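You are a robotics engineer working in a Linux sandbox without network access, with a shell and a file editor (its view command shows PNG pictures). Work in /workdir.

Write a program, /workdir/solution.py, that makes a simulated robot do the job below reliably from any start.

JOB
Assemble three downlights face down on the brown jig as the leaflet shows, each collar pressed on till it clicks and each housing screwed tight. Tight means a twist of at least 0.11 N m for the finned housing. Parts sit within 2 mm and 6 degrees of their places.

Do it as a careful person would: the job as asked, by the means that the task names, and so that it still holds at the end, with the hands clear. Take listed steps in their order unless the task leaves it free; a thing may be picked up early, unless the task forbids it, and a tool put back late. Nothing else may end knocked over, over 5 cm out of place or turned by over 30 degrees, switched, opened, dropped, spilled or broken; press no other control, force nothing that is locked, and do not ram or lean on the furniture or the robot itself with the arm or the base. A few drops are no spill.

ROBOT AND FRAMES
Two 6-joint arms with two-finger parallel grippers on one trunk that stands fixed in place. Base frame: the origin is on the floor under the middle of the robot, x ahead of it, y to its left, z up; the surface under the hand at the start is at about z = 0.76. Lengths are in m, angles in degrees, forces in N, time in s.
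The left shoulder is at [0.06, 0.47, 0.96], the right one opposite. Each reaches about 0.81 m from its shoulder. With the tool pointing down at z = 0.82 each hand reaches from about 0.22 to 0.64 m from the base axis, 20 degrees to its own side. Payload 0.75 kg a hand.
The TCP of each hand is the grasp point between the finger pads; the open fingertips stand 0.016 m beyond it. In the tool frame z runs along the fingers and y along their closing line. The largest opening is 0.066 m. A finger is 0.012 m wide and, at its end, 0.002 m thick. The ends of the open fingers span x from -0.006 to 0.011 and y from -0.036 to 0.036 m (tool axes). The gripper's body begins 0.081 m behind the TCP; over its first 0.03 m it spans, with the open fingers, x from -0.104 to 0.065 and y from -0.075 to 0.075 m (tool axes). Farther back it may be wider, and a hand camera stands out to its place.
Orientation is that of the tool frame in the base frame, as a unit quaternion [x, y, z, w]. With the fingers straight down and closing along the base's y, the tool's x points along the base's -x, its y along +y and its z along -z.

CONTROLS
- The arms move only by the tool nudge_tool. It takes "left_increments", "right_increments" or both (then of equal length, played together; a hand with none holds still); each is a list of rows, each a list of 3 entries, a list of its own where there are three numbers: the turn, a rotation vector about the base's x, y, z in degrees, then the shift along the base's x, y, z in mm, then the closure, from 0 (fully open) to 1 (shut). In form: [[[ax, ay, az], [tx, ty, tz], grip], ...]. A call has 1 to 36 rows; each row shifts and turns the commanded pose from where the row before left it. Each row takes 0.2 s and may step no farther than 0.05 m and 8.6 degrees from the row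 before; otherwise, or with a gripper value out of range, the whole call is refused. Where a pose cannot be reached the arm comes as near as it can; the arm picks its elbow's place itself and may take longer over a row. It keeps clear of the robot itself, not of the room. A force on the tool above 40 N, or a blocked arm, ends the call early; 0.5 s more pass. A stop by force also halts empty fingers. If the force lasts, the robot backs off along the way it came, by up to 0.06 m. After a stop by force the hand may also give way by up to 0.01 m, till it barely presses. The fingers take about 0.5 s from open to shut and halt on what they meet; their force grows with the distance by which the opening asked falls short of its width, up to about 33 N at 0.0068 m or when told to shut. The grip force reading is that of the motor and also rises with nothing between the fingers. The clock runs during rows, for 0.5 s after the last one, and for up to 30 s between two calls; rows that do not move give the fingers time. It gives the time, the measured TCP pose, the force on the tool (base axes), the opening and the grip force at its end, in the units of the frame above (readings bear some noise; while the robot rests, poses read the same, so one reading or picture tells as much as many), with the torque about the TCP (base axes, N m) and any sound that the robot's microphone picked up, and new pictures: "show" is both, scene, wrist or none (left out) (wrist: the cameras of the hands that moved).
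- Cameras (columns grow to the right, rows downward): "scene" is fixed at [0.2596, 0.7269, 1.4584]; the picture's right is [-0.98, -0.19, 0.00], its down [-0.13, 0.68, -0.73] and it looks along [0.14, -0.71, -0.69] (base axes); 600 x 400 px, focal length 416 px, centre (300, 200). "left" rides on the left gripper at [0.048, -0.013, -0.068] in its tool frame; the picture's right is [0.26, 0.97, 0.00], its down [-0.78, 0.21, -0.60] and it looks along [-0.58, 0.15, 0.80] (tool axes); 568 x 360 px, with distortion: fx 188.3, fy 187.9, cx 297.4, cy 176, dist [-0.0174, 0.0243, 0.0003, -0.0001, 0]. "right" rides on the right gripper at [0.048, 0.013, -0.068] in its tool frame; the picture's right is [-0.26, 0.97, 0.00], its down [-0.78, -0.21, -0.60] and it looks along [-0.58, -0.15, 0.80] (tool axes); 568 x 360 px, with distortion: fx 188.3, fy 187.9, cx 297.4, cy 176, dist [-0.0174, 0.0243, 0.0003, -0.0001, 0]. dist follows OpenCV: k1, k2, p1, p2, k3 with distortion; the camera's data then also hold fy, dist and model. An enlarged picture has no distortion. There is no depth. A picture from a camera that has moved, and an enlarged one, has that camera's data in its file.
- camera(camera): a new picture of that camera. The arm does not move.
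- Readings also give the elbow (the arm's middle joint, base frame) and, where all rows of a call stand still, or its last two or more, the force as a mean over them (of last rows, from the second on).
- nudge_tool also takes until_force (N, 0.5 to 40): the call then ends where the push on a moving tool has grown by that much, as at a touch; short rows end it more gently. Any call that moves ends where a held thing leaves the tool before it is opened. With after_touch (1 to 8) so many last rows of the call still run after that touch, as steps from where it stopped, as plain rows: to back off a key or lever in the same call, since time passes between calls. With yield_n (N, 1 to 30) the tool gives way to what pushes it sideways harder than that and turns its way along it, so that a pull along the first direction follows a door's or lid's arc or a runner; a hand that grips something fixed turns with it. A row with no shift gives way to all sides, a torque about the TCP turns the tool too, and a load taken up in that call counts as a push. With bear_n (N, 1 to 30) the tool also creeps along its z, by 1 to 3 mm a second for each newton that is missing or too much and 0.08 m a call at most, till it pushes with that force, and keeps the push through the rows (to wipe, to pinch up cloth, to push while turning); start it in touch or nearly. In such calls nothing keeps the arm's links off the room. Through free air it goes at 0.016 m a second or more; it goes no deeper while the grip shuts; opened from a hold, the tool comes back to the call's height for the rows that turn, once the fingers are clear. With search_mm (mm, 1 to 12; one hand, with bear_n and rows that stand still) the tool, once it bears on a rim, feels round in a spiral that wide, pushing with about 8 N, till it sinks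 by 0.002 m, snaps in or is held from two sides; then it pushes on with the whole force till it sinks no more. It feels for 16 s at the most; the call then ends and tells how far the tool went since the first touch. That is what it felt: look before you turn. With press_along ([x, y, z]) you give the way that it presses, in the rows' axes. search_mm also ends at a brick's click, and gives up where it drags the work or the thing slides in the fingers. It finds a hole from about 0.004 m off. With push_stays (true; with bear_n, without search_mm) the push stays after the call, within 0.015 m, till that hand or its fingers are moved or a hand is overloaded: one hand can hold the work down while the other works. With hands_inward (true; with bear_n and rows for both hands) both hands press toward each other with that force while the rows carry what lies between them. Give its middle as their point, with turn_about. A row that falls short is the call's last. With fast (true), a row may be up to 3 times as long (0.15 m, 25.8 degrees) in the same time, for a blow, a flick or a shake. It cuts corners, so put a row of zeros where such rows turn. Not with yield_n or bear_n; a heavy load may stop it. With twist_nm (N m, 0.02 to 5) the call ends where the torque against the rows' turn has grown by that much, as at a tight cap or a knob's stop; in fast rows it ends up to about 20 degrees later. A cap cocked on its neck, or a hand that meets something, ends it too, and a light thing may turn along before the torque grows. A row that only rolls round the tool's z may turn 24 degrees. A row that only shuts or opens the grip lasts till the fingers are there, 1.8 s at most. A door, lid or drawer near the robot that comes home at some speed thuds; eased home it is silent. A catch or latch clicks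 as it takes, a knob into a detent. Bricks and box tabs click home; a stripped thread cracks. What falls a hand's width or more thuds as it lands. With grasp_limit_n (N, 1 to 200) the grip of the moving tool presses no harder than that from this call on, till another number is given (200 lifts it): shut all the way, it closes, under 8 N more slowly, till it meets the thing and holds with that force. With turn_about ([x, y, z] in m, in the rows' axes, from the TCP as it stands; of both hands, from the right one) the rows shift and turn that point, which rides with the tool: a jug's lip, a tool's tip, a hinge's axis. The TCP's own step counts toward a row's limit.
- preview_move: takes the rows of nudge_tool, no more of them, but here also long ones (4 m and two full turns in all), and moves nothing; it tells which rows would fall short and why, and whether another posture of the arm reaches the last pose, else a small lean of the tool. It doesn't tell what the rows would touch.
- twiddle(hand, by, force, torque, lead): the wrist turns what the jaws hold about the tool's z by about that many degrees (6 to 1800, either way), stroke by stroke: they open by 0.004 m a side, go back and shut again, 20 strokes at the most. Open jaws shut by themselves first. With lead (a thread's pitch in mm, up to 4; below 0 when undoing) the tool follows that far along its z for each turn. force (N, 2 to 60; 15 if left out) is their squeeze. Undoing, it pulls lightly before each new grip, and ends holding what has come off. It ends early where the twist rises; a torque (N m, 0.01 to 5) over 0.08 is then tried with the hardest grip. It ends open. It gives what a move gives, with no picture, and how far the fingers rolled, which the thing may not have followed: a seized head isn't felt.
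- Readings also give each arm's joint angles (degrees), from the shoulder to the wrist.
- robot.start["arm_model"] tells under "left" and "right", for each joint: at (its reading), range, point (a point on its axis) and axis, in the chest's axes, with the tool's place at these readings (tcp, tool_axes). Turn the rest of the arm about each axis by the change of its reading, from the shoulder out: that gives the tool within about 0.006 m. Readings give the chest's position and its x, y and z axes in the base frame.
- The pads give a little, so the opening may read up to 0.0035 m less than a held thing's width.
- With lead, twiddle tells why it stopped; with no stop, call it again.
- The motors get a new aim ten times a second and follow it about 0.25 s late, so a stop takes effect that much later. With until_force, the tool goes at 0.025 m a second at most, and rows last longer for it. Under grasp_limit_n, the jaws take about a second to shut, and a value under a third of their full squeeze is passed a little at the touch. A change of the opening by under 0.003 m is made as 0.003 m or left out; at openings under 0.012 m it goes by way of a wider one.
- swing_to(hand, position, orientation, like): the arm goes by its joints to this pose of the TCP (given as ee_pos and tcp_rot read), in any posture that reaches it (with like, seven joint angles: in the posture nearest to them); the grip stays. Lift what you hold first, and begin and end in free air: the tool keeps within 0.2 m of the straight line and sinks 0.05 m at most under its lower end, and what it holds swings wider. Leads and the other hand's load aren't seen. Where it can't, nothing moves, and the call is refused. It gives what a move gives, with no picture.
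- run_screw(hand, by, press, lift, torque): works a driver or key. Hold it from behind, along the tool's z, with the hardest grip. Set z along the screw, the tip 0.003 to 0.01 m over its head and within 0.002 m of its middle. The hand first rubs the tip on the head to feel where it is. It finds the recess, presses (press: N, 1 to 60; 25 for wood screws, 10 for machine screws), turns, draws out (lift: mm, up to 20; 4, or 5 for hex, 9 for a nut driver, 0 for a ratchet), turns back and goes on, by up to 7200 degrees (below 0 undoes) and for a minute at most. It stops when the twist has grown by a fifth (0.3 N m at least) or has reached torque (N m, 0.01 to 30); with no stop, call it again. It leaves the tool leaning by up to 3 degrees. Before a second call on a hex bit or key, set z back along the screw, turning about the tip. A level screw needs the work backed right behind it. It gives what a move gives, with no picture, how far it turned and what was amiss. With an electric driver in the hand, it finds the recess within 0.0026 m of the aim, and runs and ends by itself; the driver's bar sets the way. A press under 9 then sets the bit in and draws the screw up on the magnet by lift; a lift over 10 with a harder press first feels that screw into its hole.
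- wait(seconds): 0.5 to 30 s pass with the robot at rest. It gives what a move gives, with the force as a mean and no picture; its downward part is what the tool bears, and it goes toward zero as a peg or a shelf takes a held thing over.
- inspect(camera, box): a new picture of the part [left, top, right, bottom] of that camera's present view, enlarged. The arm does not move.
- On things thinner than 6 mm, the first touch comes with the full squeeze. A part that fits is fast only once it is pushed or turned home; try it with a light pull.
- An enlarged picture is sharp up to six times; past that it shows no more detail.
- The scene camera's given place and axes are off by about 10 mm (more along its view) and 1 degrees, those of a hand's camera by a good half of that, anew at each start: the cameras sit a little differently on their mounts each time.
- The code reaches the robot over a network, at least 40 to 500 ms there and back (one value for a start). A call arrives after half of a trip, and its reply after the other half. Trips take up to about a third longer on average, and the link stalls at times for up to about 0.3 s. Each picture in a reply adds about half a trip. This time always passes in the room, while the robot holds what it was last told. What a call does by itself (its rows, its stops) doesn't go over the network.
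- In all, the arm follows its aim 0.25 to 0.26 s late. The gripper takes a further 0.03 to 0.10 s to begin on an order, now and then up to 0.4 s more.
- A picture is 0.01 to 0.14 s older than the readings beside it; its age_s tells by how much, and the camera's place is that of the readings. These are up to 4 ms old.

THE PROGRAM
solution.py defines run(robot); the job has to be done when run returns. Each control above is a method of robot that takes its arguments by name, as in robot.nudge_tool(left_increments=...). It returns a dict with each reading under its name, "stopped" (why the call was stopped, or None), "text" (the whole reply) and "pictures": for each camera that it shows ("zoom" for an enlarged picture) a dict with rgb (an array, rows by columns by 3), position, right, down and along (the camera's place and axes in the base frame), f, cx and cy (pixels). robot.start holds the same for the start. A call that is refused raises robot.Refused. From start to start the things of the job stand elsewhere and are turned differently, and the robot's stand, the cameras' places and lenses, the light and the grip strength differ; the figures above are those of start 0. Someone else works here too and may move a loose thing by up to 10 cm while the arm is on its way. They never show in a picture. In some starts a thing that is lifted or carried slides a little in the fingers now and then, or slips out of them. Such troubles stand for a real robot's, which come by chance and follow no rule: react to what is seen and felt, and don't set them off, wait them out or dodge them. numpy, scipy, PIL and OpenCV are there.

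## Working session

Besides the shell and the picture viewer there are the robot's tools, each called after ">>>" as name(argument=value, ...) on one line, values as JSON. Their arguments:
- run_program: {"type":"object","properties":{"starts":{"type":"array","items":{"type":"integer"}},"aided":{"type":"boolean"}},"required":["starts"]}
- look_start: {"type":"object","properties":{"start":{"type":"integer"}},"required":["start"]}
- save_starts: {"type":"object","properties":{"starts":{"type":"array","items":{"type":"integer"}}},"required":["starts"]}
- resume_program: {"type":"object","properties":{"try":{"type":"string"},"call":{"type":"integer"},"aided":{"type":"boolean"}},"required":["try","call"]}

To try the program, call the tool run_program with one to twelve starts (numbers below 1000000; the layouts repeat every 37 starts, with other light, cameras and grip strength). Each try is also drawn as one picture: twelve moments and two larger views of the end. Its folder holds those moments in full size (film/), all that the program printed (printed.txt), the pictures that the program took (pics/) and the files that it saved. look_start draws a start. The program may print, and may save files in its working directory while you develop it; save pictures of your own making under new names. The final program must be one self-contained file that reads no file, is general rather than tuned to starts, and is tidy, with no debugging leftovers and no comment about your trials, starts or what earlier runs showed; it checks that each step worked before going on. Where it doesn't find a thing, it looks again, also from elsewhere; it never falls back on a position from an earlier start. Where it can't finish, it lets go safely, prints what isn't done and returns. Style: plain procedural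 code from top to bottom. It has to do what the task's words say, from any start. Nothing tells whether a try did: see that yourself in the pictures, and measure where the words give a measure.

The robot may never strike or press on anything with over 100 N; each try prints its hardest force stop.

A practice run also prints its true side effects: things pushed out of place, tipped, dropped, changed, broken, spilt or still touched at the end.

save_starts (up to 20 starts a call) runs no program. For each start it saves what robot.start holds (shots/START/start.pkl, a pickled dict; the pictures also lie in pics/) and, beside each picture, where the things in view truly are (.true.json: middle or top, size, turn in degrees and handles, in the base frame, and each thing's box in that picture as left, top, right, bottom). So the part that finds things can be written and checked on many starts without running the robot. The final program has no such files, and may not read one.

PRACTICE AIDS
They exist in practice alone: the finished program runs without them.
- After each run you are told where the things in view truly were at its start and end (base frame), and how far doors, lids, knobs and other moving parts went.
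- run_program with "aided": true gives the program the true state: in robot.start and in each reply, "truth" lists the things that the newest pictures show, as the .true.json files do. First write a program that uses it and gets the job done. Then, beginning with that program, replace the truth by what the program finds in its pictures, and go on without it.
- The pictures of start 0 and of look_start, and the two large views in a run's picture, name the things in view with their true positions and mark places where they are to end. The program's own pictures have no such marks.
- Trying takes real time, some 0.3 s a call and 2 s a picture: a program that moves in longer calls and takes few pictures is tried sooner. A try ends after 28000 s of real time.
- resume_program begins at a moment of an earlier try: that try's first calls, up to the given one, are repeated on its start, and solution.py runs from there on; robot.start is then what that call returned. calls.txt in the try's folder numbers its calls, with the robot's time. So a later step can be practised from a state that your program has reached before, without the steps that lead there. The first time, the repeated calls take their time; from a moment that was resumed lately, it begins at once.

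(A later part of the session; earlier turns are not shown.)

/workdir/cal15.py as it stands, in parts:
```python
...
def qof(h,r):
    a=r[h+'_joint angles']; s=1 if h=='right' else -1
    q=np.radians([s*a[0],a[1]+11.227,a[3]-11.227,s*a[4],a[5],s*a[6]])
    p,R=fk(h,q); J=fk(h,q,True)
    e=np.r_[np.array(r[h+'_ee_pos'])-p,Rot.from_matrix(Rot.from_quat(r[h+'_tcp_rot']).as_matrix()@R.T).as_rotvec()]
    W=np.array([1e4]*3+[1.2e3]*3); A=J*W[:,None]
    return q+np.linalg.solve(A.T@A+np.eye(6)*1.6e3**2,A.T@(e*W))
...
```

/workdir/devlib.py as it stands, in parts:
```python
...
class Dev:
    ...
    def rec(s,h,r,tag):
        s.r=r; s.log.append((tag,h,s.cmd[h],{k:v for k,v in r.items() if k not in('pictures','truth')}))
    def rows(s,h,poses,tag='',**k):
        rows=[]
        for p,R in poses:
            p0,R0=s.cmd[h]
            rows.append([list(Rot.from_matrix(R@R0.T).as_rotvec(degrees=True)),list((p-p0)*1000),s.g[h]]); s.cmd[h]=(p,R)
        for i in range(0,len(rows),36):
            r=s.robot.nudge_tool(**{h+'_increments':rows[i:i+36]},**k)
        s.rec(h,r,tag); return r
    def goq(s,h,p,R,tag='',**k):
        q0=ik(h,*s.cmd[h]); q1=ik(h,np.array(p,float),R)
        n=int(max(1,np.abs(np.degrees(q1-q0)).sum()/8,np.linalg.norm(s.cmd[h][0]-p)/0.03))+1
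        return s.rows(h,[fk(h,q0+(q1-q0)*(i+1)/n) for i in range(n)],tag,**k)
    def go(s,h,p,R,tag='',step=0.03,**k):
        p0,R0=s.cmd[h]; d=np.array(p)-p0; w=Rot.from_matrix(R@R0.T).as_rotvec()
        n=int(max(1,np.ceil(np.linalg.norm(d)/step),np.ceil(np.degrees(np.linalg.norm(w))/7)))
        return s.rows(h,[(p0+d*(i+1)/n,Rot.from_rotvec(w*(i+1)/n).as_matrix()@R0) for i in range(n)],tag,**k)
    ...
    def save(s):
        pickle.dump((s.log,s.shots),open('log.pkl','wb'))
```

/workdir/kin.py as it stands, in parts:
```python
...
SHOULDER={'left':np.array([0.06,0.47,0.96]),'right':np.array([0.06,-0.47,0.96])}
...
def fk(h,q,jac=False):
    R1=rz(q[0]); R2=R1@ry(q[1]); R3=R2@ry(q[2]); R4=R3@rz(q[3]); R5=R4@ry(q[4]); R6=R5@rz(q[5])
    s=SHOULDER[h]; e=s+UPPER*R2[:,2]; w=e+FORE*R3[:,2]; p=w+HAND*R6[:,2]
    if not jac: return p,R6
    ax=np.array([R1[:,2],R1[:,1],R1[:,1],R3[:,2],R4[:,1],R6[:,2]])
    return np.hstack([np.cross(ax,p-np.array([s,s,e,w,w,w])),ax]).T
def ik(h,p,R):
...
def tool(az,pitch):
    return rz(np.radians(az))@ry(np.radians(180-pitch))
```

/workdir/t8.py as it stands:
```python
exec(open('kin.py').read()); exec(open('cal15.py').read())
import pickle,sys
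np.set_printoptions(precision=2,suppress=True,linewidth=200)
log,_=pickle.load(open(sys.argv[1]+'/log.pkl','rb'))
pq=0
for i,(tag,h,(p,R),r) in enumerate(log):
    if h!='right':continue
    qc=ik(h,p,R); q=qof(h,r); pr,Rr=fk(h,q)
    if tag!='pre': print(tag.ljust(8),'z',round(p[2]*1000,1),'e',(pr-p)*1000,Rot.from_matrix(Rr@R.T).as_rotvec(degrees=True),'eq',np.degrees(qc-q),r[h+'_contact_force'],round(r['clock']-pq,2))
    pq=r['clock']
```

```bash
cd /workdir; python3 t8.py $(ls -d runs/0*_start15 | tail -1)
```

```text
zero     z 960.0 e [-0.55  0.25  3.18] [0.67 0.68 0.12] eq [ 0.31  0.08  0.47 -1.05 -0.58  0.49] [1.2, 0.1, 3.3] 0.7
zero     z 960.0 e [-0.59  0.22  2.96] [0.65 0.71 0.12] eq [ 0.31  0.06  0.47 -1.07 -0.59  0.49] [-0.2, 1.5, 2.6] 0.8
zero     z 960.0 e [-0.66  0.16  2.69] [0.62 0.74 0.12] eq [ 0.31  0.05  0.44 -1.07 -0.59  0.49] [1.7, 1.5, 3.7] 0.8
zero     z 960.0 e [-0.78  0.04  2.4 ] [0.6  0.76 0.12] eq [ 0.31  0.06  0.37 -1.07 -0.56  0.5 ] [0.4, 1.1, 1.7] 0.7
zero     z 960.0 e [-0.78  0.04  2.22] [0.59 0.78 0.12] eq [ 0.31  0.04  0.36 -1.07 -0.56  0.5 ] [1.6, 0.4, 2.8] 0.8
zero     z 960.0 e [-0.84 -0.03  2.03] [0.57 0.8  0.12] eq [ 0.31  0.04  0.34 -1.07 -0.56  0.5 ] [0.4, 0.2, 3.4] 0.7
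zero     z 960.0 e [-0.78 -0.18  1.69] [0.5  0.81 0.12] eq [ 0.31  0.    0.35 -1.03 -0.59  0.5 ] [0.0, 0.4, 2.1] 0.8
zero     z 960.0 e [-0.78 -0.18  1.51] [0.49 0.82 0.12] eq [ 0.31 -0.02  0.34 -1.03 -0.58  0.5 ] [0.5, 0.8, 2.6] 0.8
zero     z 960.0 e [-0.72 -0.21  1.3 ] [0.5  0.81 0.11] eq [ 0.32 -0.01  0.3  -1.03 -0.53  0.5 ] [0.0, 1.5, 2.5] 0.7
zero     z 960.0 e [-0.78 -0.26  1.19] [0.5  0.81 0.11] eq [ 0.32  0.    0.24 -1.03 -0.49  0.5 ] [0.4, 0.5, 1.5] 0.8
zero     z 960.0 e [-0.87 -0.24  0.92] [0.52 0.87 0.11] eq [ 0.33 -0.01  0.23 -1.09 -0.49  0.51] [-0.8, 0.0, 2.2] 0.7
zero     z 960.0 e [-0.87 -0.24  0.74] [0.51 0.89 0.11] eq [ 0.33 -0.03  0.22 -1.09 -0.48  0.51] [0.0, 0.3, 1.4] 0.8
zero     z 960.0 e [-0.9  -0.35  0.61] [0.49 0.92 0.1 ] eq [ 0.34 -0.04  0.22 -1.1  -0.5   0.51] [1.2, -0.6, 1.7] 0.8
zero     z 960.0 e [-0.9  -0.35  0.43] [0.48 0.93 0.1 ] eq [ 0.34 -0.05  0.21 -1.1  -0.5   0.51] [-0.5, -0.3, 1.1] 0.7
tiny     z 960.0 e [-1.35 -0.62 -0.75] [0.36 1.05 0.11] eq [ 0.33 -0.09  0.07 -1.1  -0.5   0.51] [3.9, 3.5, 2.2] 0.8
tiny     z 960.0 e [-1.35 -0.62 -0.83] [0.35 1.06 0.11] eq [ 0.33 -0.1   0.07 -1.1  -0.5   0.51] [3.7, 2.8, 1.4] 0.8
tiny     z 960.0 e [-1.42 -0.69 -1.  ] [0.33 1.08 0.11] eq [ 0.33 -0.1   0.05 -1.1  -0.5   0.51] [3.5, 2.4, 2.2] 0.7
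tiny     z 960.0 e [-1.48 -0.75 -1.08] [0.32 1.1  0.11] eq [ 0.33 -0.1   0.04 -1.1  -0.51  0.51] [3.2, 2.4, 2.4] 0.8
tiny     z 960.0 e [-1.54 -0.81 -1.18] [0.32 1.1  0.11] eq [ 0.33 -0.08 -0.01 -1.1  -0.48  0.51] [2.0, 2.8, 2.3] 0.7
tiny     z 959.9 e [-1.53 -0.88 -1.35] [0.3  1.11 0.1 ] eq [ 0.33 -0.09 -0.02 -1.09 -0.48  0.51] [2.1, 2.3, 1.6] 0.8
tiny     z 959.9 e [-1.61 -0.87 -1.43] [0.29 1.13 0.1 ] eq [ 0.33 -0.1  -0.03 -1.1  -0.49  0.51] [2.1, 2.7, 1.6] 0.7
tiny     z 959.9 e [-1.61 -0.87 -1.51] [0.28 1.13 0.1 ] eq [ 0.33 -0.11 -0.03 -1.1  -0.48  0.51] [1.2, 1.4, 1.6] 0.8
tiny     z 959.9 e [-1.39 -0.93 -1.62] [0.3  1.1  0.09] eq [ 0.35 -0.11 -0.06 -1.09 -0.42  0.52] [1.8, 2.0, 1.6] 0.8
tiny     z 959.9 e [-1.39 -0.93 -1.7 ] [0.3  1.11 0.09] eq [ 0.35 -0.11 -0.06 -1.09 -0.42  0.52] [2.4, 1.5, 1.4] 0.7
tiny     z 959.9 e [-1.37 -0.96 -1.78] [0.31 1.13 0.03] eq [ 0.35 -0.12 -0.06 -1.1  -0.42  0.47] [1.7, 1.6, 2.4] 0.8
tiny     z 959.9 e [-1.5 -1.  -1.8] [0.31 1.13 0.04] eq [ 0.35 -0.09 -0.12 -1.11 -0.4   0.47] [1.1, 1.6, 1.6] 0.8
tiny     z 959.9 e [-1.49 -1.08 -1.88] [0.3  1.14 0.03] eq [ 0.35 -0.09 -0.12 -1.1  -0.4   0.47] [0.6, 1.1, 0.9] 0.7
tiny     z 959.9 e [-1.51 -1.1  -1.98] [0.32 1.19 0.08] eq [ 0.37 -0.1  -0.12 -1.16 -0.41  0.54] [0.8, 1.2, 1.2] 0.8
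z2_1     z 958.0 e [-0.91 -0.68  0.22] [0.41 1.03 0.1 ] eq [ 0.38 -0.1   0.27 -1.13 -0.63  0.55] [3.6, 3.6, 2.0] 0.7
z2_1     z 956.0 e [-1.15 -0.61 -0.56] [0.4  1.02 0.14] eq [ 0.35 -0.08  0.09 -1.12 -0.47  0.59] [2.6, 2.0, 3.1] 0.8
z2_1     z 954.0 e [-0.62 -0.18  0.78] [0.55 0.85 0.14] eq [ 0.35 -0.04  0.24 -1.11 -0.44  0.59] [3.3, 3.5, 2.4] 0.8
z2_1     z 952.0 e [-1.14 -0.78  0.22] [0.43 0.99 0.13] eq [ 0.36 -0.    0.09 -1.12 -0.51  0.59] [2.7, 3.5, 2.6] 0.7
z2_1     z 950.0 e [-1.04 -0.51  0.72] [0.5  0.9  0.13] eq [ 0.34  0.04  0.11 -1.11 -0.45  0.59] [1.9, 2.5, 3.3] 0.8
z2_1     z 948.0 e [-0.72 -0.26  2.18] [0.58 0.84 0.12] eq [ 0.35  0.06  0.34 -1.13 -0.6   0.59] [1.9, 2.5, 3.0] 0.7
z2_1     z 946.0 e [-0.98 -0.55  1.02] [0.51 0.86 0.12] eq [ 0.34  0.07  0.1  -1.09 -0.45  0.59] [3.0, 2.3, 2.4] 0.8
z2_1     z 944.0 e [-1.11 -0.67  1.02] [0.52 0.85 0.12] eq [ 0.34  0.13  0.   -1.09 -0.39  0.59] [2.0, 2.6, 2.5] 0.8
z2_1     z 942.0 e [-1.21 -0.77  1.6 ] [0.53 0.84 0.11] eq [ 0.34  0.19 -0.   -1.09 -0.43  0.59] [0.6, 0.2, 3.0] 0.8
z2_1     z 940.0 e [-0.81 -0.3   3.24] [0.66 0.76 0.07] eq [ 0.35  0.21  0.26 -1.13 -0.57  0.56] [2.1, 1.6, 4.4] 0.8
z2_1     z 938.0 e [-0.89 -0.64  3.27] [0.61 0.82 0.05] eq [ 0.37  0.23  0.25 -1.13 -0.64  0.57] [-1.9, -1.2, 1.7] 0.7
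z2_1     z 936.0 e [-1.21 -0.69  2.31] [0.61 0.83 0.05] eq [ 0.35  0.25  0.02 -1.14 -0.46  0.56] [2.3, 2.0, 2.1] 0.8
z2_1     z 934.0 e [-1.08 -0.74  3.22] [0.63 0.75 0.15] eq [ 0.36  0.32  0.07 -1.12 -0.5   0.67] [-0.2, 0.8, 2.7] 0.8
z2_1     z 932.0 e [-1.55 -0.84  2.35] [0.61 0.78 0.16] eq [ 0.33  0.37 -0.18 -1.13 -0.33  0.66] [1.7, 1.5, 2.1] 0.7
z2_8     z 958.0 e [-0.92 -0.58 -1.21] [0.32 1.17 0.19] eq [ 0.38 -0.28  0.33 -1.18 -0.68  0.66] [2.4, 2.5, 2.1] 2.2
z2_8     z 956.0 e [-0.99 -0.66 -1.69] [0.33 1.14 0.19] eq [ 0.38 -0.24  0.16 -1.17 -0.52  0.66] [4.3, 4.2, 2.7] 2.2
z2_8     z 954.0 e [-0.99 -0.83 -1.49] [0.33 1.13 0.17] eq [ 0.39 -0.2   0.13 -1.16 -0.52  0.67] [2.5, 2.1, 1.2] 2.1
z2_8     z 952.0 e [-1.31 -0.78 -1.57] [0.3  1.19 0.18] eq [ 0.37 -0.2   0.13 -1.18 -0.58  0.66] [4.4, 3.4, 2.3] 2.2
z2_8     z 950.0 e [-0.97 -0.72 -0.41] [0.39 1.07 0.17] eq [ 0.38 -0.13  0.2  -1.16 -0.58  0.67] [1.9, 2.4, 2.6] 2.1
z2_8     z 948.0 e [-1.61 -1.36 -1.04] [0.25 1.2  0.16] eq [ 0.38 -0.08  0.02 -1.16 -0.64  0.67] [3.4, 3.8, 1.8] 2.2
z2_8     z 946.0 e [-0.93 -0.78  0.45] [0.4  1.03 0.16] eq [ 0.38 -0.07  0.26 -1.15 -0.66  0.67] [2.4, 2.2, 1.6] 2.2
z2_8     z 944.0 e [-1.13 -0.79 -0.06] [0.41 1.   0.17] eq [ 0.36 -0.02  0.08 -1.13 -0.49  0.66] [3.8, 3.4, 1.9] 2.1
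z2_8     z 942.0 e [-1.18 -0.75  1.47] [0.41 1.   0.17] eq [ 0.36  0.02  0.29 -1.13 -0.76  0.66] [2.9, 3.2, 2.5] 2.2
z2_8     z 940.0 e [-0.96 -0.69  2.77] [0.49 0.99 0.14] eq [ 0.38  0.06  0.46 -1.18 -0.91  0.67] [2.3, 2.3, 1.9] 2.1
z2_8     z 938.0 e [-1.52 -1.    2.28] [0.42 1.02 0.16] eq [ 0.36  0.14  0.25 -1.15 -0.84  0.67] [3.8, 2.8, 1.9] 2.2
z2_8     z 936.0 e [-0.92 -0.56  3.14] [0.54 0.92 0.14] eq [ 0.37  0.12  0.43 -1.17 -0.84  0.67] [1.7, 2.8, 2.3] 2.2
z2_8     z 934.0 e [-1.11 -0.75  3.23] [0.6  0.96 0.08] eq [ 0.4   0.2   0.3  -1.24 -0.78  0.65] [2.4, 2.8, 2.2] 2.1
z2_8     z 932.0 e [-1.11 -0.85  3.48] [0.59 0.96 0.07] eq [ 0.4   0.23  0.3  -1.24 -0.81  0.66] [-0.1, -1.2, 1.4] 2.2
z6_2     z 954.0 e [-0.98 -0.63 -0.32] [0.28 1.27 0.18] eq [ 0.4  -0.32  0.58 -1.22 -0.99  0.67] [5.9, 5.5, 2.5] 1.0
z6_2     z 948.0 e [-0.96 -0.76  0.89] [0.36 1.19 0.15] eq [ 0.41 -0.18  0.55 -1.23 -0.99  0.68] [5.0, 4.5, 2.1] 0.9
z6_2     z 942.0 e [-0.44 -0.24  3.73] [0.56 0.98 0.14] eq [ 0.41 -0.04  0.81 -1.23 -1.1   0.68] [3.3, 3.1, 3.5] 1.0
z6_2     z 936.0 e [-0.88 -0.7   3.28] [0.55 1.03 0.08] eq [ 0.41  0.08  0.52 -1.25 -0.98  0.66] [3.6, 2.9, 2.8] 0.9
z6_2     z 930.0 e [-1.56 -1.29  3.25] [0.55 1.02 0.06] eq [ 0.4   0.31  0.12 -1.25 -0.79  0.66] [3.5, 2.7, 2.8] 1.0
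z6_2     z 924.0 e [-0.83 -0.65  7.11] [0.77 0.77 0.05] eq [ 0.4   0.49  0.51 -1.24 -1.03  0.66] [1.8, 1.6, 2.9] 1.0
z6_2     z 918.0 e [-0.64 -0.45  7.37] [0.78 0.76 0.04] eq [ 0.4   0.48  0.58 -1.24 -1.07  0.66] [1.5, 1.2, 2.9] 0.9
z6_2     z 912.0 e [-0.9  -0.64  7.63] [0.87 0.62 0.04] eq [ 0.38  0.71  0.21 -1.22 -0.77  0.67] [1.9, 1.7, 3.1] 1.0
z6_2     z 906.0 e [-1.26 -1.17  7.69] [0.83 0.67 0.01] eq [ 0.4   0.82  0.04 -1.22 -0.77  0.67] [0.9, 0.8, 3.5] 0.9
z6_2     z 900.0 e [-1.53 -1.21  6.6 ] [0.78 0.67 0.08] eq [ 0.37  0.81 -0.15 -1.21 -0.61  0.74] [1.5, 1.0, 3.7] 1.0
z6_2     z 894.0 e [-1.38 -0.88  6.94] [0.73 0.7  0.08] eq [ 0.35  0.73  0.06 -1.2  -0.8   0.73] [0.9, 0.9, 2.3] 1.0
z6_2     z 888.0 e [-0.97 -0.46  7.49] [0.77 0.65 0.07] eq [ 0.35  0.7   0.22 -1.2  -0.85  0.73] [1.3, 1.4, 3.4] 0.9
z6_2     z 882.0 e [-1.2  -0.77  7.67] [0.74 0.64 0.15] eq [ 0.35  0.8   0.08 -1.2  -0.84  0.84] [1.5, 1.6, 3.1] 1.0
z6_2     z 876.0 e [-1.6  -1.43  6.75] [0.69 0.68 0.12] eq [ 0.37  0.88 -0.24 -1.2  -0.66  0.85] [1.2, 1.8, 3.0] 1.0
z2_uf    z 958.0 e [-0.73 -0.19 -8.67] [-0.29  1.94  0.07] eq [ 0.39 -1.34  0.87 -1.25 -1.12  0.55] [10.1, 9.9, 2.6] 0.9
z2_uf    z 956.0 e [ -1.39  -1.02 -10.76] [-0.41  2.07  0.05] eq [ 0.41 -1.28  0.38 -1.26 -0.88  0.56] [8.6, 9.8, 0.9] 1.0
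z2_uf    z 954.0 e [ -1.33  -1.08 -10.09] [-0.39  1.98  0.05] eq [ 0.4  -1.21  0.38 -1.21 -0.87  0.56] [4.7, 6.0, -1.1] 1.0
z2_uf    z 952.0 e [-1.26 -0.92 -9.35] [-0.32  1.9   0.05] eq [ 0.39 -1.15  0.4  -1.21 -0.85  0.56] [8.9, 9.9, -0.2] 0.9
z2_uf    z 950.0 e [-1.35 -1.01 -8.74] [-0.32  1.91  0.05] eq [ 0.39 -1.12  0.46 -1.21 -0.94  0.56] [9.4, 9.4, 1.5] 1.0
z2_uf    z 948.0 e [-1.21 -0.95 -7.95] [-0.22  1.81  0.04] eq [ 0.4  -1.02  0.42 -1.21 -0.87  0.57] [9.2, 9.3, 0.8] 1.0
z2_uf    z 946.0 e [-1.11 -0.86 -6.47] [-0.18  1.76  0.03] eq [ 0.4  -0.97  0.61 -1.21 -1.04  0.57] [9.6, 8.9, 1.5] 0.9
z2_uf    z 944.0 e [-0.85 -0.58 -5.09] [-0.05  1.66  0.03] eq [ 0.4  -0.89  0.73 -1.23 -1.08  0.57] [8.7, 8.3, 1.1] 1.0
z2_uf    z 942.0 e [-1.19 -1.01 -6.11] [-0.07  1.67  0.01] eq [ 0.41 -0.81  0.39 -1.23 -0.84  0.57] [8.2, 8.2, 0.7] 0.9
z2_uf    z 940.0 e [-1.01 -0.74 -4.74] [0.02 1.56 0.02] eq [ 0.4  -0.73  0.5  -1.22 -0.89  0.57] [7.7, 6.5, 1.7] 1.0
z2_uf    z 938.0 e [-0.97 -0.53 -3.6 ] [0.05 1.52 0.03] eq [ 0.38 -0.7   0.65 -1.21 -1.02  0.57] [6.7, 6.9, 1.3] 0.9
z2_uf    z 936.0 e [-1.05 -0.91 -3.42] [0.05 1.5  0.07] eq [ 0.41 -0.61  0.53 -1.22 -0.97  0.64] [6.3, 6.5, 1.5] 1.0
z2_uf    z 934.0 e [-1.05 -0.62 -2.64] [0.17 1.42 0.07] eq [ 0.39 -0.52  0.51 -1.24 -0.9   0.64] [6.3, 5.2, 2.2] 1.0
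z2_uf    z 932.0 e [-1.39 -0.96 -3.28] [0.11 1.47 0.06] eq [ 0.39 -0.49  0.34 -1.24 -0.84  0.64] [6.1, 6.2, 1.7] 0.9
z2_y     z 958.0 e [-1.4  -1.2  -7.81] [-0.27  1.86  0.1 ] eq [ 0.41 -0.97  0.38 -1.22 -0.94  0.6 ] [9.1, 9.2, 1.1] 0.9
z2_y     z 956.0 e [-1.1  -0.56 -6.51] [-0.14  1.7   0.11] eq [ 0.38 -0.94  0.55 -1.2  -0.93  0.59] [8.4, 8.1, 0.8] 1.0
z2_y     z 954.0 e [-1.52 -0.88 -6.84] [-0.17  1.73  0.11] eq [ 0.37 -0.86  0.35 -1.2  -0.86  0.59] [9.2, 8.2, 1.8] 0.9
z2_y     z 952.0 e [-1.55 -1.   -6.67] [-0.15  1.7   0.1 ] eq [ 0.37 -0.8   0.28 -1.2  -0.81  0.59] [8.9, 8.3, 1.7] 1.0
z2_y     z 950.0 e [-1.28 -0.89 -5.2 ] [-0.05  1.64  0.08] eq [ 0.4  -0.75  0.45 -1.23 -0.93  0.6 ] [8.0, 7.1, 3.0] 1.0
z2_y     z 948.0 e [-1.58 -0.91 -5.1 ] [-0.06  1.65  0.09] eq [ 0.38 -0.7   0.39 -1.23 -0.93  0.59] [8.3, 7.1, 1.7] 0.9
z2_y     z 946.0 e [-1.48 -0.94 -4.11] [0.01 1.59 0.04] eq [ 0.38 -0.62  0.42 -1.23 -0.95  0.56] [7.4, 7.5, 1.2] 1.0
z2_y     z 944.0 e [-1.16 -0.61 -2.62] [0.13 1.49 0.04] eq [ 0.39 -0.56  0.59 -1.25 -1.02  0.56] [6.5, 6.1, 1.8] 1.1
z2_y     z 942.0 e [-1.56 -0.91 -3.38] [0.08 1.54 0.03] eq [ 0.38 -0.52  0.39 -1.25 -0.93  0.56] [5.5, 4.7, 1.2] 0.9
z2_y     z 940.0 e [-1.34 -0.69 -1.95] [0.17 1.44 0.03] eq [ 0.38 -0.44  0.51 -1.25 -0.99  0.56] [6.0, 5.9, 2.8] 1.0
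z2_y     z 938.0 e [-1.84 -1.1  -2.62] [0.1  1.49 0.03] eq [ 0.37 -0.38  0.28 -1.23 -0.91  0.56] [5.9, 5.2, 2.1] 0.9
z2_y     z 936.0 e [-1.59 -1.04 -1.64] [0.18 1.39 0.02] eq [ 0.37 -0.3   0.31 -1.21 -0.89  0.56] [5.4, 5.8, 2.1] 1.0
z2_y     z 934.0 e [-1.25 -0.89 -0.72] [0.25 1.29 0.02] eq [ 0.38 -0.26  0.4  -1.2  -0.91  0.57] [5.5, 5.0, 1.7] 1.0
z2_y     z 932.0 e [-1.69 -0.87 -0.61] [0.24 1.3  0.03] eq [ 0.35 -0.19  0.31 -1.21 -0.9   0.56] [3.4, 3.6, 2.1] 0.9
z2_tw    z 958.0 e [-1.3  -0.83 -3.62] [-0.02  1.65  0.01] eq [ 0.39 -0.7   0.66 -1.23 -1.17  0.49] [6.2, 6.0, 1.2] 1.0
z2_tw    z 956.0 e [-1.82 -0.98 -4.43] [-0.06  1.67  0.02] eq [ 0.36 -0.63  0.39 -1.21 -1.01  0.48] [8.0, 8.0, 1.4] 1.0
z2_tw    z 954.0 e [-1.28 -0.37 -3.41] [0.09 1.48 0.03] eq [ 0.35 -0.62  0.54 -1.19 -0.93  0.47] [6.7, 6.4, 1.5] 0.9
z2_tw    z 952.0 e [-1.42 -0.78 -3.52] [0.06 1.5  0.01] eq [ 0.36 -0.55  0.42 -1.18 -0.91  0.48] [8.0, 6.9, 2.0] 1.0
z2_tw    z 950.0 e [-0.89 -0.34 -1.58] [0.19 1.37 0.01] eq [ 0.37 -0.52  0.71 -1.19 -1.05  0.48] [5.9, 5.4, 1.9] 0.9
z2_tw    z 948.0 e [-1.47 -0.72 -2.28] [0.12 1.46 0.  ] eq [ 0.36 -0.47  0.5  -1.21 -1.    0.48] [6.0, 6.3, 2.2] 1.0
z2_tw    z 946.0 e [-1.15 -0.41 -0.71] [0.22 1.34 0.  ] eq [ 0.36 -0.41  0.68 -1.19 -1.09  0.48] [6.0, 5.1, 2.2] 0.9
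z2_tw    z 944.0 e [-1.57 -0.47 -1.28] [0.2  1.37 0.01] eq [ 0.33 -0.37  0.5  -1.2  -0.99  0.48] [5.8, 5.5, 3.3] 1.0
z2_tw    z 942.0 e [-1.79 -0.71 -1.08] [ 0.2   1.4  -0.03] eq [ 0.34 -0.3   0.42 -1.21 -1.    0.44] [4.0, 3.6, 1.6] 1.0
z2_tw    z 940.0 e [-1.33 -0.32  0.51] [0.33 1.26 0.05] eq [ 0.35 -0.25  0.61 -1.23 -1.05  0.55] [3.8, 4.0, 1.7] 0.9
z2_tw    z 938.0 e [-1.07 -0.26  1.12] [0.38 1.18 0.05] eq [ 0.35 -0.2   0.63 -1.21 -1.02  0.55] [4.3, 3.1, 2.2] 1.0
z2_tw    z 936.0 e [-1.46 -0.63  0.58] [0.36 1.21 0.03] eq [ 0.36 -0.12  0.39 -1.23 -0.9   0.56] [4.9, 4.1, 1.6] 1.0
z2_tw    z 934.0 e [-1.16 -0.25  2.12] [0.44 1.09 0.06] eq [ 0.34 -0.07  0.58 -1.2  -1.    0.57] [3.5, 2.7, 2.3] 0.9
z2_tw    z 932.0 e [-1.69 -0.86  1.1 ] [0.37 1.2  0.02] eq [ 0.36 -0.01  0.3  -1.23 -0.91  0.56] [4.8, 4.5, 1.5] 1.0
bear     z 960.0 e [-1.15 -0.41 -3.8 ] [0.12 1.45 0.13] eq [ 0.37 -0.6   0.43 -1.21 -0.8   0.58] [6.6, 6.3, 2.2] 0.7
```

```bash
cd /workdir; cat kin.py devlib.py cal15.py > solution.py; cat >> solution.py <<'E'
def run(robot):
    import time
    np.set_printoptions(suppress=True,linewidth=200,precision=2)
    D=Dev(robot); h='right'
    D.goq('left',[0.3,0.4,1.0],tool(0,0))
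    P,R=np.array([0.46,-0.08,0.85]),tool(45,12)
    D.goq(h,P+[0,0,0.03],R,'pre')
    r=robot.swing_to(hand=h,position=list(P),orientation=list(Rot.from_matrix(R).as_quat())); D.cmd[h]=(P,R); D.rec(h,r,'swing')
    def waits(tag,ts):
        for t in ts: D.rec(h,robot.wait(seconds=t),tag)
    waits('w',(0.5,1,2,4,8,16,30))
    q0=ik(h,P,R)
    for sg in (1,-1):
        q=ik(h,*D.cmd[h]); d=sg*np.radians(3)*np.array([1,1,-1,1,-1,1])
        D.rows(h,[fk(h,q+d*(i+1)/5) for i in range(5)],'step%d'%sg)
        waits('w',(0.5,1,2,4,8,16,30))
    for tag,d in (('z.1',[0,0,-.1]),('z.4',[0,0,-.4]),('z2',[0,0,-2]),('x2',[-2,0,0])):
        for k in range(6):
            D.rows(h,[(D.cmd[h][0]+np.array(d)/1000,R)],'pre'); waits(tag,(25,))
    D.save()
E
```

```text
(no output)
```

>>> run_program(starts=[15])

```text
start 15: the program ran to its end; ended at 840 s after 74 calls; force stops 0; side effects: none; picture: runs/012_start15/film.png
truly, at the start (base frame, m): trim ring middle [0.289, 0.279, 0.766], turned 74.0 degrees; small bowl middle [0.296, 0.081, 0.773], turned 134.0 degrees; led module middle [0.552, -0.006, 0.765], turned 39.0 degrees; trim ring middle [0.412, 0.255, 0.766], turned -102.0 degrees; small bowl middle [0.425, 0.366, 0.773], turned -161.0 degrees; spot lens middle [0.382, 0.054, 0.765], turned -64.0 degrees; led module middle [0.367, -0.06, 0.765], turned 172.0 degrees; trim ring middle [0.563, 0.266, 0.766], turned -89.0 degrees; small bowl middle [0.573, 0.383, 0.773], turned -26.0 degrees; spot lens middle [0.327, -0.159, 0.765], turned -34.0 degrees; led module middle [0.43, -0.274, 0.765], turned -158.0 degrees; small collar middle [0.549, -0.166, 0.771], turned -20.0 degrees; finned housing middle [0.289, -0.4, 0.791], turned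 50.0 degrees; small collar middle [0.595, -0.317, 0.771], turned 66.0 degrees; finned housing middle [0.388, -0.356, 0.791], turned -172.0 degrees; small collar middle [0.499, -0.25, 0.771], turned -84.0 degrees
truly, at the end (base frame, m): trim ring middle [0.289, 0.279, 0.766], turned 74.0 degrees; small bowl middle [0.296, 0.081, 0.773], turned 134.0 degrees; led module middle [0.552, -0.006, 0.765], turned 39.0 degrees; trim ring middle [0.412, 0.255, 0.766], turned -102.0 degrees; small bowl middle [0.425, 0.366, 0.773], turned -161.0 degrees; spot lens middle [0.382, 0.054, 0.765], turned -64.0 degrees; led module middle [0.367, -0.06, 0.765], turned 172.0 degrees; trim ring middle [0.563, 0.266, 0.766], turned -89.0 degrees; small bowl middle [0.573, 0.383, 0.773], turned -26.0 degrees; spot lens middle [0.327, -0.159, 0.765], turned -34.0 degrees; led module middle [0.43, -0.274, 0.765], turned -158.0 degrees; small collar middle [0.549, -0.166, 0.771], turned -20.0 degrees; small collar middle [0.595, -0.317, 0.771], turned 66.0 degrees; finned housing middle [0.388, -0.356, 0.791], turned -172.0 degrees; small collar middle [0.499, -0.25, 0.771], turned -84.0 degrees; finned housing middle [0.636, -0.139, 0.791], turned -79.0 degrees
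```

```bash
cd /workdir; python3 t8.py $(ls -d runs/0*_start15 | tail -1)
```

```text
swing    z 850.0 e [-0.36 -2.15 -3.45] [-0.33  0.56  0.04] eq [ 0.21 -0.32 -0.03 -0.24 -0.29  0.33] [2.0, 0.6, 2.7] 0.9
w        z 850.0 e [-0.29 -2.41 -4.15] [-0.38  0.49  0.06] eq [ 0.2  -0.34 -0.14 -0.14 -0.15  0.32] [1.7, 1.8, 4.0] 1.0
w        z 850.0 e [-0.46 -2.49 -4.61] [-0.42  0.53  0.06] eq [ 0.19 -0.37 -0.16 -0.14 -0.14  0.32] [-0.5, 0.8, 2.3] 1.6
w        z 850.0 e [-0.61 -2.64 -5.16] [-0.44  0.56  0.06] eq [ 0.19 -0.39 -0.23 -0.14 -0.09  0.32] [-0.1, 0.3, 2.9] 2.5
w        z 850.0 e [-1.21 -2.83 -6.6 ] [-0.57  0.63  0.09] eq [ 0.15 -0.48 -0.34 -0.09 -0.03  0.28] [-0.7, -0.5, 2.2] 4.6
w        z 850.0 e [-1.82 -2.94 -7.88] [-0.67  0.72  0.16] eq [ 0.11 -0.57 -0.42 -0.09  0.    0.32] [-0.3, -0.2, 0.4] 8.5
w        z 850.0 e [-2.09 -3.04 -9.38] [-0.79  0.76  0.15] eq [ 0.08 -0.71 -0.46 -0.    0.07  0.23] [0.1, -1.0, 0.4] 16.6
w        z 850.0 e [ -2.54  -3.08 -10.83] [-0.91  0.85  0.21] eq [ 0.04 -0.85 -0.47  0.01  0.08  0.25] [0.7, -0.2, -0.4] 30.5
step1    z 840.0 e [-2.85 -4.41 -8.98] [-1.36  0.71 -0.02] eq [-0.05 -0.59 -0.46  0.51 -0.42 -0.29] [-5.5, -6.8, 2.1] 1.6
w        z 840.0 e [-2.72 -4.19 -8.87] [-1.32  0.68 -0.02] eq [-0.05 -0.6  -0.42  0.51 -0.4  -0.29] [-6.5, -7.5, 1.5] 1.0
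w        z 840.0 e [-3.45 -3.02 -8.8 ] [-0.99  0.98 -0.04] eq [-0.04 -0.65 -0.33 -0.01 -0.41 -0.1 ] [-6.3, -6.8, 1.0] 1.6
w        z 840.0 e [-3.27 -2.74 -8.69] [-0.96  0.96 -0.04] eq [-0.05 -0.69 -0.25 -0.01 -0.42 -0.11] [-6.3, -4.7, 0.5] 2.5
w        z 840.0 e [-2.96 -2.26 -8.78] [-0.92  0.9  -0.03] eq [-0.06 -0.77 -0.12 -0.   -0.39 -0.11] [-4.5, -4.0, 1.7] 4.7
w        z 840.0 e [-2.64 -1.84 -9.17] [-0.91  0.9  -0.03] eq [-0.06 -0.9   0.04 -0.   -0.41 -0.11] [-2.7, -2.8, 1.6] 8.5
w        z 840.0 e [ -2.66  -2.01 -10.41] [-0.95  1.01 -0.06] eq [-0.03 -1.04  0.07 -0.08 -0.41 -0.09] [-0.3, 0.6, 0.9] 16.6
w        z 840.0 e [ -2.81  -2.43 -12.11] [-1.03  1.13 -0.03] eq [ 0.   -1.19  0.02 -0.13 -0.36 -0.  ] [-0.4, -0.7, 0.5] 30.5
step-1   z 850.0 e [ -3.9   -2.49 -22.08] [-1.52  1.7  -0.03] eq [-0.07 -2.33  0.11 -0.08 -0.06 -0.07] [6.9, 7.6, -2.5] 1.6
w        z 850.0 e [ -4.09  -2.71 -21.62] [-1.55  1.72  0.02] eq [-0.06 -2.26  0.07 -0.1  -0.13 -0.  ] [7.3, 7.7, -3.6] 1.0
w        z 850.0 e [ -4.09  -2.89 -21.29] [-1.55  1.72  0.02] eq [-0.05 -2.2   0.03 -0.1  -0.14 -0.  ] [7.3, 7.0, -3.4] 1.6
w        z 850.0 e [ -4.31  -2.93 -20.69] [-1.52  1.7   0.02] eq [-0.06 -2.09 -0.05 -0.1  -0.14 -0.  ] [6.8, 6.5, -2.3] 2.5
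w        z 850.0 e [ -4.24  -3.18 -19.78] [-1.51  1.69 -0.03] eq [-0.04 -1.99 -0.07 -0.1  -0.22 -0.03] [4.3, 5.8, -2.3] 4.6
w        z 850.0 e [ -4.04  -3.46 -18.04] [-1.47  1.58 -0.03] eq [-0.02 -1.76 -0.15 -0.05 -0.25 -0.04] [4.5, 4.4, -3.1] 8.5
w        z 850.0 e [ -3.81  -3.76 -15.71] [-1.37  1.49 -0.06] eq [ 0.02 -1.47 -0.23 -0.05 -0.33 -0.02] [2.9, 3.3, -1.5] 16.6
w        z 850.0 e [ -3.2   -3.44 -12.81] [-1.19  1.23 -0.04] eq [ 0.03 -1.17 -0.23 -0.   -0.32 -0.01] [0.8, 1.9, -1.0] 30.5
z.1      z 849.9 e [ -3.07  -3.48 -12.07] [-1.14  1.2  -0.05] eq [ 0.04 -1.08 -0.25 -0.02 -0.32 -0.  ] [0.0, 0.0, -1.1] 25.6
z.1      z 849.8 e [ -3.    -3.5  -11.45] [-1.11  1.16 -0.06] eq [ 0.05 -1.01 -0.26 -0.02 -0.34 -0.  ] [0.9, 0.5, -0.7] 25.6
z.1      z 849.7 e [ -2.9   -3.49 -10.99] [-1.09  1.14 -0.06] eq [ 0.05 -0.97 -0.24 -0.01 -0.37 -0.  ] [0.3, 0.8, -0.3] 25.6
z.1      z 849.6 e [ -3.46  -3.57 -11.62] [-1.09  1.15 -0.1 ] eq [ 0.02 -0.93 -0.44 -0.01 -0.21 -0.08] [0.1, 0.6, 0.9] 25.6
z.1      z 849.5 e [ -3.43  -3.45 -11.5 ] [-1.07  1.12 -0.09] eq [ 0.01 -0.92 -0.43  0.   -0.19 -0.08] [0.5, 0.4, 0.0] 25.6
z.1      z 849.4 e [ -3.03  -3.06 -11.64] [-1.02  1.07 -0.09] eq [ 0.01 -1.   -0.33  0.   -0.14 -0.08] [-1.0, -0.4, 0.2] 25.5
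z.4      z 849.0 e [ -3.23  -2.98 -11.78] [-1.04  1.1  -0.08] eq [-0.01 -1.02 -0.32 -0.   -0.17 -0.09] [-0.5, 0.5, 0.4] 25.5
z.4      z 848.6 e [ -3.28  -2.95 -11.55] [-1.05  1.11 -0.07] eq [-0.02 -1.01 -0.28 -0.   -0.24 -0.09] [0.1, -0.9, 0.0] 25.5
z.4      z 848.2 e [ -3.27  -3.03 -11.24] [-1.06  1.12 -0.08] eq [-0.01 -0.99 -0.27 -0.   -0.3  -0.09] [0.0, -0.4, -1.0] 25.5
z.4      z 847.8 e [ -3.17  -2.66 -11.47] [-1.04  1.1  -0.07] eq [-0.03 -1.05 -0.2  -0.01 -0.27 -0.09] [-0.7, -0.9, -0.6] 25.5
z.4      z 847.4 e [ -3.15  -2.64 -11.41] [-1.05  1.12 -0.07] eq [-0.03 -1.07 -0.15 -0.01 -0.32 -0.09] [0.1, 0.7, 0.5] 25.5
z.4      z 847.0 e [ -3.16  -2.65 -11.19] [-1.06  1.13 -0.07] eq [-0.03 -1.05 -0.13 -0.01 -0.36 -0.1 ] [0.2, 0.5, -0.1] 25.6
z2       z 845.0 e [ -2.89  -3.1  -11.11] [-1.02  1.06 -0.1 ] eq [ 0.02 -0.98 -0.26  0.01 -0.23 -0.08] [-0.3, 0.2, -0.3] 25.5
z2       z 843.0 e [ -2.63  -2.3  -10.12] [-0.96  1.02 -0.07] eq [-0.02 -1.01  0.   -0.   -0.39 -0.09] [-0.5, -0.7, 0.1] 25.6
z2       z 841.0 e [ -2.68  -2.35 -10.25] [-0.96  1.01 -0.07] eq [-0.02 -1.01 -0.03  0.01 -0.35 -0.1 ] [0.0, -0.7, 1.0] 25.6
z2       z 839.0 e [ -3.45  -2.54 -10.11] [-1.02  1.05 -0.  ] eq [-0.07 -0.92 -0.17  0.02 -0.38 -0.08] [-0.1, -0.4, -0.5] 25.6
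z2       z 837.0 e [-3.21 -2.51 -9.82] [-1.    1.04 -0.05] eq [-0.05 -0.92 -0.1   0.01 -0.42 -0.11] [-0.3, -0.4, 0.5] 25.6
z2       z 835.0 e [-2.58 -2.25 -9.67] [-0.97  1.01 -0.07] eq [-0.02 -1.01  0.1   0.02 -0.48 -0.1 ] [0.6, 1.1, 0.6] 25.6
x2       z 835.0 e [ -3.02  -3.31 -12.36] [-1.15  1.15  0.04] eq [ 0.02 -1.19 -0.12  0.01 -0.32  0.06] [1.1, 1.2, 0.6] 25.6
x2       z 835.0 e [ -2.71  -3.8  -13.6 ] [-1.19  1.21 -0.05] eq [ 0.08 -1.32 -0.13  0.   -0.25  0.03] [0.6, 1.8, -0.2] 25.5
x2       z 835.0 e [ -2.99  -3.9  -13.68] [-1.23  1.26 -0.12] eq [ 0.07 -1.31 -0.15  0.   -0.29 -0.05] [1.6, 1.6, -0.4] 25.5
x2       z 835.0 e [ -3.27  -4.07 -13.79] [-1.26  1.24 -0.11] eq [ 0.05 -1.28 -0.25  0.04 -0.24 -0.08] [2.4, 2.3, -1.2] 25.5
x2       z 835.0 e [ -3.69  -3.45 -13.47] [-1.22  1.25 -0.11] eq [-0.02 -1.26 -0.22 -0.   -0.26 -0.13] [1.2, 1.1, -1.2] 25.5
x2       z 835.0 e [ -3.6   -4.17 -13.79] [-1.27  1.26 -0.09] eq [ 0.04 -1.24 -0.33  0.01 -0.22 -0.06] [1.3, 1.9, -1.3] 25.5
```

```bash
cd /workdir; cat kin.py devlib.py cal15.py > solution.py; cat >> solution.py <<'E'
def run(robot):
    np.set_printoptions(suppress=True,linewidth=250,precision=1)
    D=Dev(robot); rng=np.random.default_rng(0)
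    D.goq('left',[0.3,0.4,1.0],tool(0,0)); h='right'
    def sync():
        p,R=D.cmd[h]; D.rec(h,robot.swing_to(hand=h,position=list(p),orientation=list(Rot.from_matrix(R).as_quat())),'sync')
    res={}
    for trial in range(8):
        P=np.array([[0.47,-0.025,0.80],[0.47,-0.14,0.80],[0.47,0.05,0.80],[0.30,-0.25,0.80]][trial%4])+np.r_[rng.uniform(-.01,.01,2),0]
        R=tool([45,40,52,40][trial%4]+rng.uniform(-10,10),[14,0,32,0][trial%4])
        for name,ki,kp,n in (('i.7',.7,0,1),('i.5p1',.5,1,1),('i.5p.5n3',.5,.5,3),('i1n3',1,0,3)):
            D.goq(h,P+np.r_[rng.uniform(-.05,.05,2),0.09],R); sync(); D.goq(h,P+[0,0,0.075],R); D.go(h,P+[0,0,0.035],R,step=0.01)
            last=np.zeros(2); out=[]
            for k in range(10):
                p,Rn=fk(h,qof(h,D.r)); e=P-p; out.append(e[:2]*1000)
                d=e[:2]*1.0 if k==0 else ki*e[:2]+kp*(e[:2]-last)
                if k: last=e[:2].copy()
                c=D.cmd[h][0]; d=np.r_[d,-0.003]
                D.rows(h,[(c+d*(i+1)/n,R) for i in range(n)])
            out=np.array(out); res.setdefault(name,[]).append(out)
            print(trial,name.ljust(9),np.hypot(*out.T))
    for k,v in res.items(): print(k.ljust(9),np.sqrt((np.array(v)**2).sum(2).mean(0)).round(2).tolist())
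E
```

```text
(no output)
```

>>> run_program(starts=[15])

```text
start 15: the program crashed; ended at 33 s after 29 calls; force stops 0; side effects: none; picture: runs/013_start15/film.png
truly, at the start (base frame, m): trim ring middle [0.289, 0.279, 0.766], turned 74.0 degrees; small bowl middle [0.296, 0.081, 0.773], turned 134.0 degrees; led module middle [0.552, -0.006, 0.765], turned 39.0 degrees; trim ring middle [0.412, 0.255, 0.766], turned -102.0 degrees; small bowl middle [0.425, 0.366, 0.773], turned -161.0 degrees; spot lens middle [0.382, 0.054, 0.765], turned -64.0 degrees; led module middle [0.367, -0.06, 0.765], turned 172.0 degrees; trim ring middle [0.563, 0.266, 0.766], turned -89.0 degrees; small bowl middle [0.573, 0.383, 0.773], turned -26.0 degrees; spot lens middle [0.327, -0.159, 0.765], turned -34.0 degrees; led module middle [0.43, -0.274, 0.765], turned -158.0 degrees; small collar middle [0.549, -0.166, 0.771], turned -20.0 degrees; finned housing middle [0.289, -0.4, 0.791], turned 50.0 degrees; small collar middle [0.595, -0.317, 0.771], turned 66.0 degrees; finned housing middle [0.388, -0.356, 0.791], turned -172.0 degrees; small collar middle [0.499, -0.25, 0.771], turned -84.0 degrees
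truly, at the end (base frame, m): trim ring middle [0.289, 0.279, 0.766], turned 74.0 degrees; small bowl middle [0.296, 0.081, 0.773], turned 134.0 degrees; led module middle [0.552, -0.006, 0.765], turned 39.0 degrees; trim ring middle [0.412, 0.255, 0.766], turned -102.0 degrees; small bowl middle [0.425, 0.366, 0.773], turned -161.0 degrees; spot lens middle [0.382, 0.054, 0.765], turned -64.0 degrees; led module middle [0.367, -0.06, 0.765], turned 172.0 degrees; trim ring middle [0.563, 0.266, 0.766], turned -89.0 degrees; small bowl middle [0.573, 0.383, 0.773], turned -26.0 degrees; spot lens middle [0.327, -0.159, 0.765], turned -34.0 degrees; led module middle [0.43, -0.274, 0.765], turned -158.0 degrees; small collar middle [0.549, -0.166, 0.771], turned -20.0 degrees; finned housing middle [0.388, -0.356, 0.791], turned -172.0 degrees; small collar middle [0.499, -0.25, 0.771], turned -84.0 degrees; finned housing middle [0.636, -0.139, 0.791], turned -79.0 degrees; downlight leaflet middle [0.72, 0.204, 0.893], turned -91.0 degrees
0 i.7       [2.  3.4 1.8 0.6 0.6 0.6 1.3 2.4 0.2 0.4]
Traceback (most recent call last):
  File "solution.py", line 105, in run
    D.rows(h,[(c+d*(i+1)/n,R) for i in range(n)])
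    ~~~~~~^^^^^^^^^^^^^^^^^^^^^^^^^^^^^^^^^^^^^^^
  File "solution.py", line 39, in rows
    r=s.robot.nudge_tool(**{h+'_increments':rows[i:i+36]},**k)
Refused: row 1 steps farther than a row can; nothing moved
```

```bash
cd /workdir; cat $(ls -d runs/0*_start15 | tail -1)/printed.txt
```

```text
0 i.7       [2.  3.4 1.8 0.6 0.6 0.6 1.3 2.4 0.2 0.4]
Traceback (most recent call last):
  File "solution.py", line 105, in run
    D.rows(h,[(c+d*(i+1)/n,R) for i in range(n)])
    ~~~~~~^^^^^^^^^^^^^^^^^^^^^^^^^^^^^^^^^^^^^^^
  File "solution.py", line 39, in rows
    r=s.robot.nudge_tool(**{h+'_increments':rows[i:i+36]},**k)
Refused: row 1 steps farther than a row can; nothing moved
```

```bash
cd /workdir; cat kin.py devlib.py cal15.py > solution.py; cat >> solution.py <<'E'
def run(robot):
    np.set_printoptions(suppress=True,linewidth=250,precision=1)
    D=Dev(robot); rng=np.random.default_rng(0)
    D.goq('left',[0.3,0.4,1.0],tool(0,0)); h='right'
    def sync():
        p,R=D.cmd[h]; D.rec(h,robot.swing_to(hand=h,position=list(p),orientation=list(Rot.from_matrix(R).as_quat())),'sync')
    res={}
    for trial in range(8):
        P=np.array([[0.47,-0.025,0.80],[0.47,-0.14,0.80],[0.47,0.05,0.80],[0.30,-0.25,0.80]][trial%4])+np.r_[rng.uniform(-.01,.01,2),0]
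        R=tool([45,40,52,40][trial%4]+rng.uniform(-10,10),[14,0,32,0][trial%4])
        u=(P-SHOULDER[h])[:2]; u/=np.linalg.norm(u); U=np.array([u,[-u[1],u[0]]])
        for name,ki,n in (('open1',0,1),('open5',0,5),('i.5n1',.5,1),('i.5n5',.5,5)):
            D.goq(h,P+np.r_[rng.uniform(-.05,.05,2),0.09],R); sync(); D.goq(h,P+[0,0,0.075],R); D.go(h,P+[0,0,0.035],R,step=0.01)
            out=[]
            for k in range(10):
                p,Rn=fk(h,qof(h,D.r)); e=P-p; out.append(U@e[:2]*1000)
                d=e[:2]*(1.0 if k==0 else ki)
                c=D.cmd[h][0]; d=np.r_[d,-0.003]
                D.rows(h,[(c+d*(i+1)/n,R) for i in range(n)],'%d%s'%(trial,name))
            out=np.array(out); res.setdefault(name,[]).append(out)
            print(trial,name.ljust(7),'rad',out[:,0],'tan',out[:,1])
    for k,v in res.items(): print(k.ljust(9),np.sqrt((np.array(v)**2).sum(2).mean(0)).round(2).tolist())
    D.save()
E
```

```text
(no output)
```

>>> run_program(starts=[15])

```text
start 15: the program crashed; ended at 54 s after 43 calls; force stops 0; side effects: none; picture: runs/014_start15/film.png
truly, at the start (base frame, m): trim ring middle [0.289, 0.279, 0.766], turned 74.0 degrees; small bowl middle [0.296, 0.081, 0.773], turned 134.0 degrees; led module middle [0.552, -0.006, 0.765], turned 39.0 degrees; trim ring middle [0.412, 0.255, 0.766], turned -102.0 degrees; small bowl middle [0.425, 0.366, 0.773], turned -161.0 degrees; spot lens middle [0.382, 0.054, 0.765], turned -64.0 degrees; led module middle [0.367, -0.06, 0.765], turned 172.0 degrees; trim ring middle [0.563, 0.266, 0.766], turned -89.0 degrees; small bowl middle [0.573, 0.383, 0.773], turned -26.0 degrees; spot lens middle [0.327, -0.159, 0.765], turned -34.0 degrees; led module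 middle [0.43, -0.274, 0.765], turned -158.0 degrees; small collar middle [0.549, -0.166, 0.771], turned -20.0 degrees; finned housing middle [0.289, -0.4, 0.791], turned 50.0 degrees; small collar middle [0.595, -0.317, 0.771], turned 66.0 degrees; finned housing middle [0.388, -0.356, 0.791], turned -172.0 degrees; small collar middle [0.499, -0.25, 0.771], turned -84.0 degrees
truly, at the end (base frame, m): trim ring middle [0.289, 0.279, 0.766], turned 74.0 degrees; small bowl middle [0.296, 0.081, 0.773], turned 134.0 degrees; led module middle [0.552, -0.006, 0.765], turned 39.0 degrees; trim ring middle [0.412, 0.255, 0.766], turned -102.0 degrees; small bowl middle [0.425, 0.366, 0.773], turned -161.0 degrees; spot lens middle [0.382, 0.054, 0.765], turned -64.0 degrees; led module middle [0.367, -0.06, 0.765], turned 172.0 degrees; trim ring middle [0.563, 0.266, 0.766], turned -89.0 degrees; small bowl middle [0.573, 0.383, 0.773], turned -26.0 degrees; spot lens middle [0.327, -0.159, 0.765], turned -34.0 degrees; led module middle [0.43, -0.274, 0.765], turned -158.0 degrees; small collar middle [0.549, -0.166, 0.771], turned -20.0 degrees; finned housing middle [0.388, -0.356, 0.791], turned -172.0 degrees; small collar middle [0.499, -0.25, 0.771], turned -84.0 degrees; finned housing middle [0.636, -0.139, 0.791], turned -79.0 degrees; downlight leaflet middle [0.72, 0.204, 0.893], turned -91.0 degrees
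0 open1   rad [1.9 3.4 2.4 2.1 0.6 0.4 0.2 0.7 0.4 0.3] tan [-1.  -1.  -0.7 -0.7 -0.7 -0.8 -0.8 -0.7 -0.7 -0.8]
0 open5   rad [1.6 3.8 3.3 2.7 1.9 1.1 1.1 1.2 1.3 2.1] tan [ 1.1  0.8  0.8  0.4  0.3  0.1 -0.2 -0.1 -0.3 -0.1]
0 i.5n1   rad [ 1.9  3.4  2.   0.9  0.9  0.4 -0.8 -2.3 -1.1 -0.9] tan [ 1.   0.1 -0.1 -0.5 -0.4 -0.5 -0.7 -0.5 -0.7 -0.6]
Traceback (most recent call last):
  File "solution.py", line 99, in run
    D.goq(h,P+np.r_[rng.uniform(-.05,.05,2),0.09],R); sync(); D.goq(h,P+[0,0,0.075],R); D.go(h,P+[0,0,0.035],R,step=0.01)
    ~~~~~^^^^^^^^^^^^^^^^^^^^^^^^^^^^^^^^^^^^^^^^^^^
  File "solution.py", line 43, in goq
    n=int(max(1,np.abs(np.degrees(q1-q0)).sum()/8,np.linalg.norm(s.cmd[h][0]-p)/0.03))+1
                                  ~~^~~
TypeError: unsupported operand type(s) for -: 'NoneType' and 'float'
```

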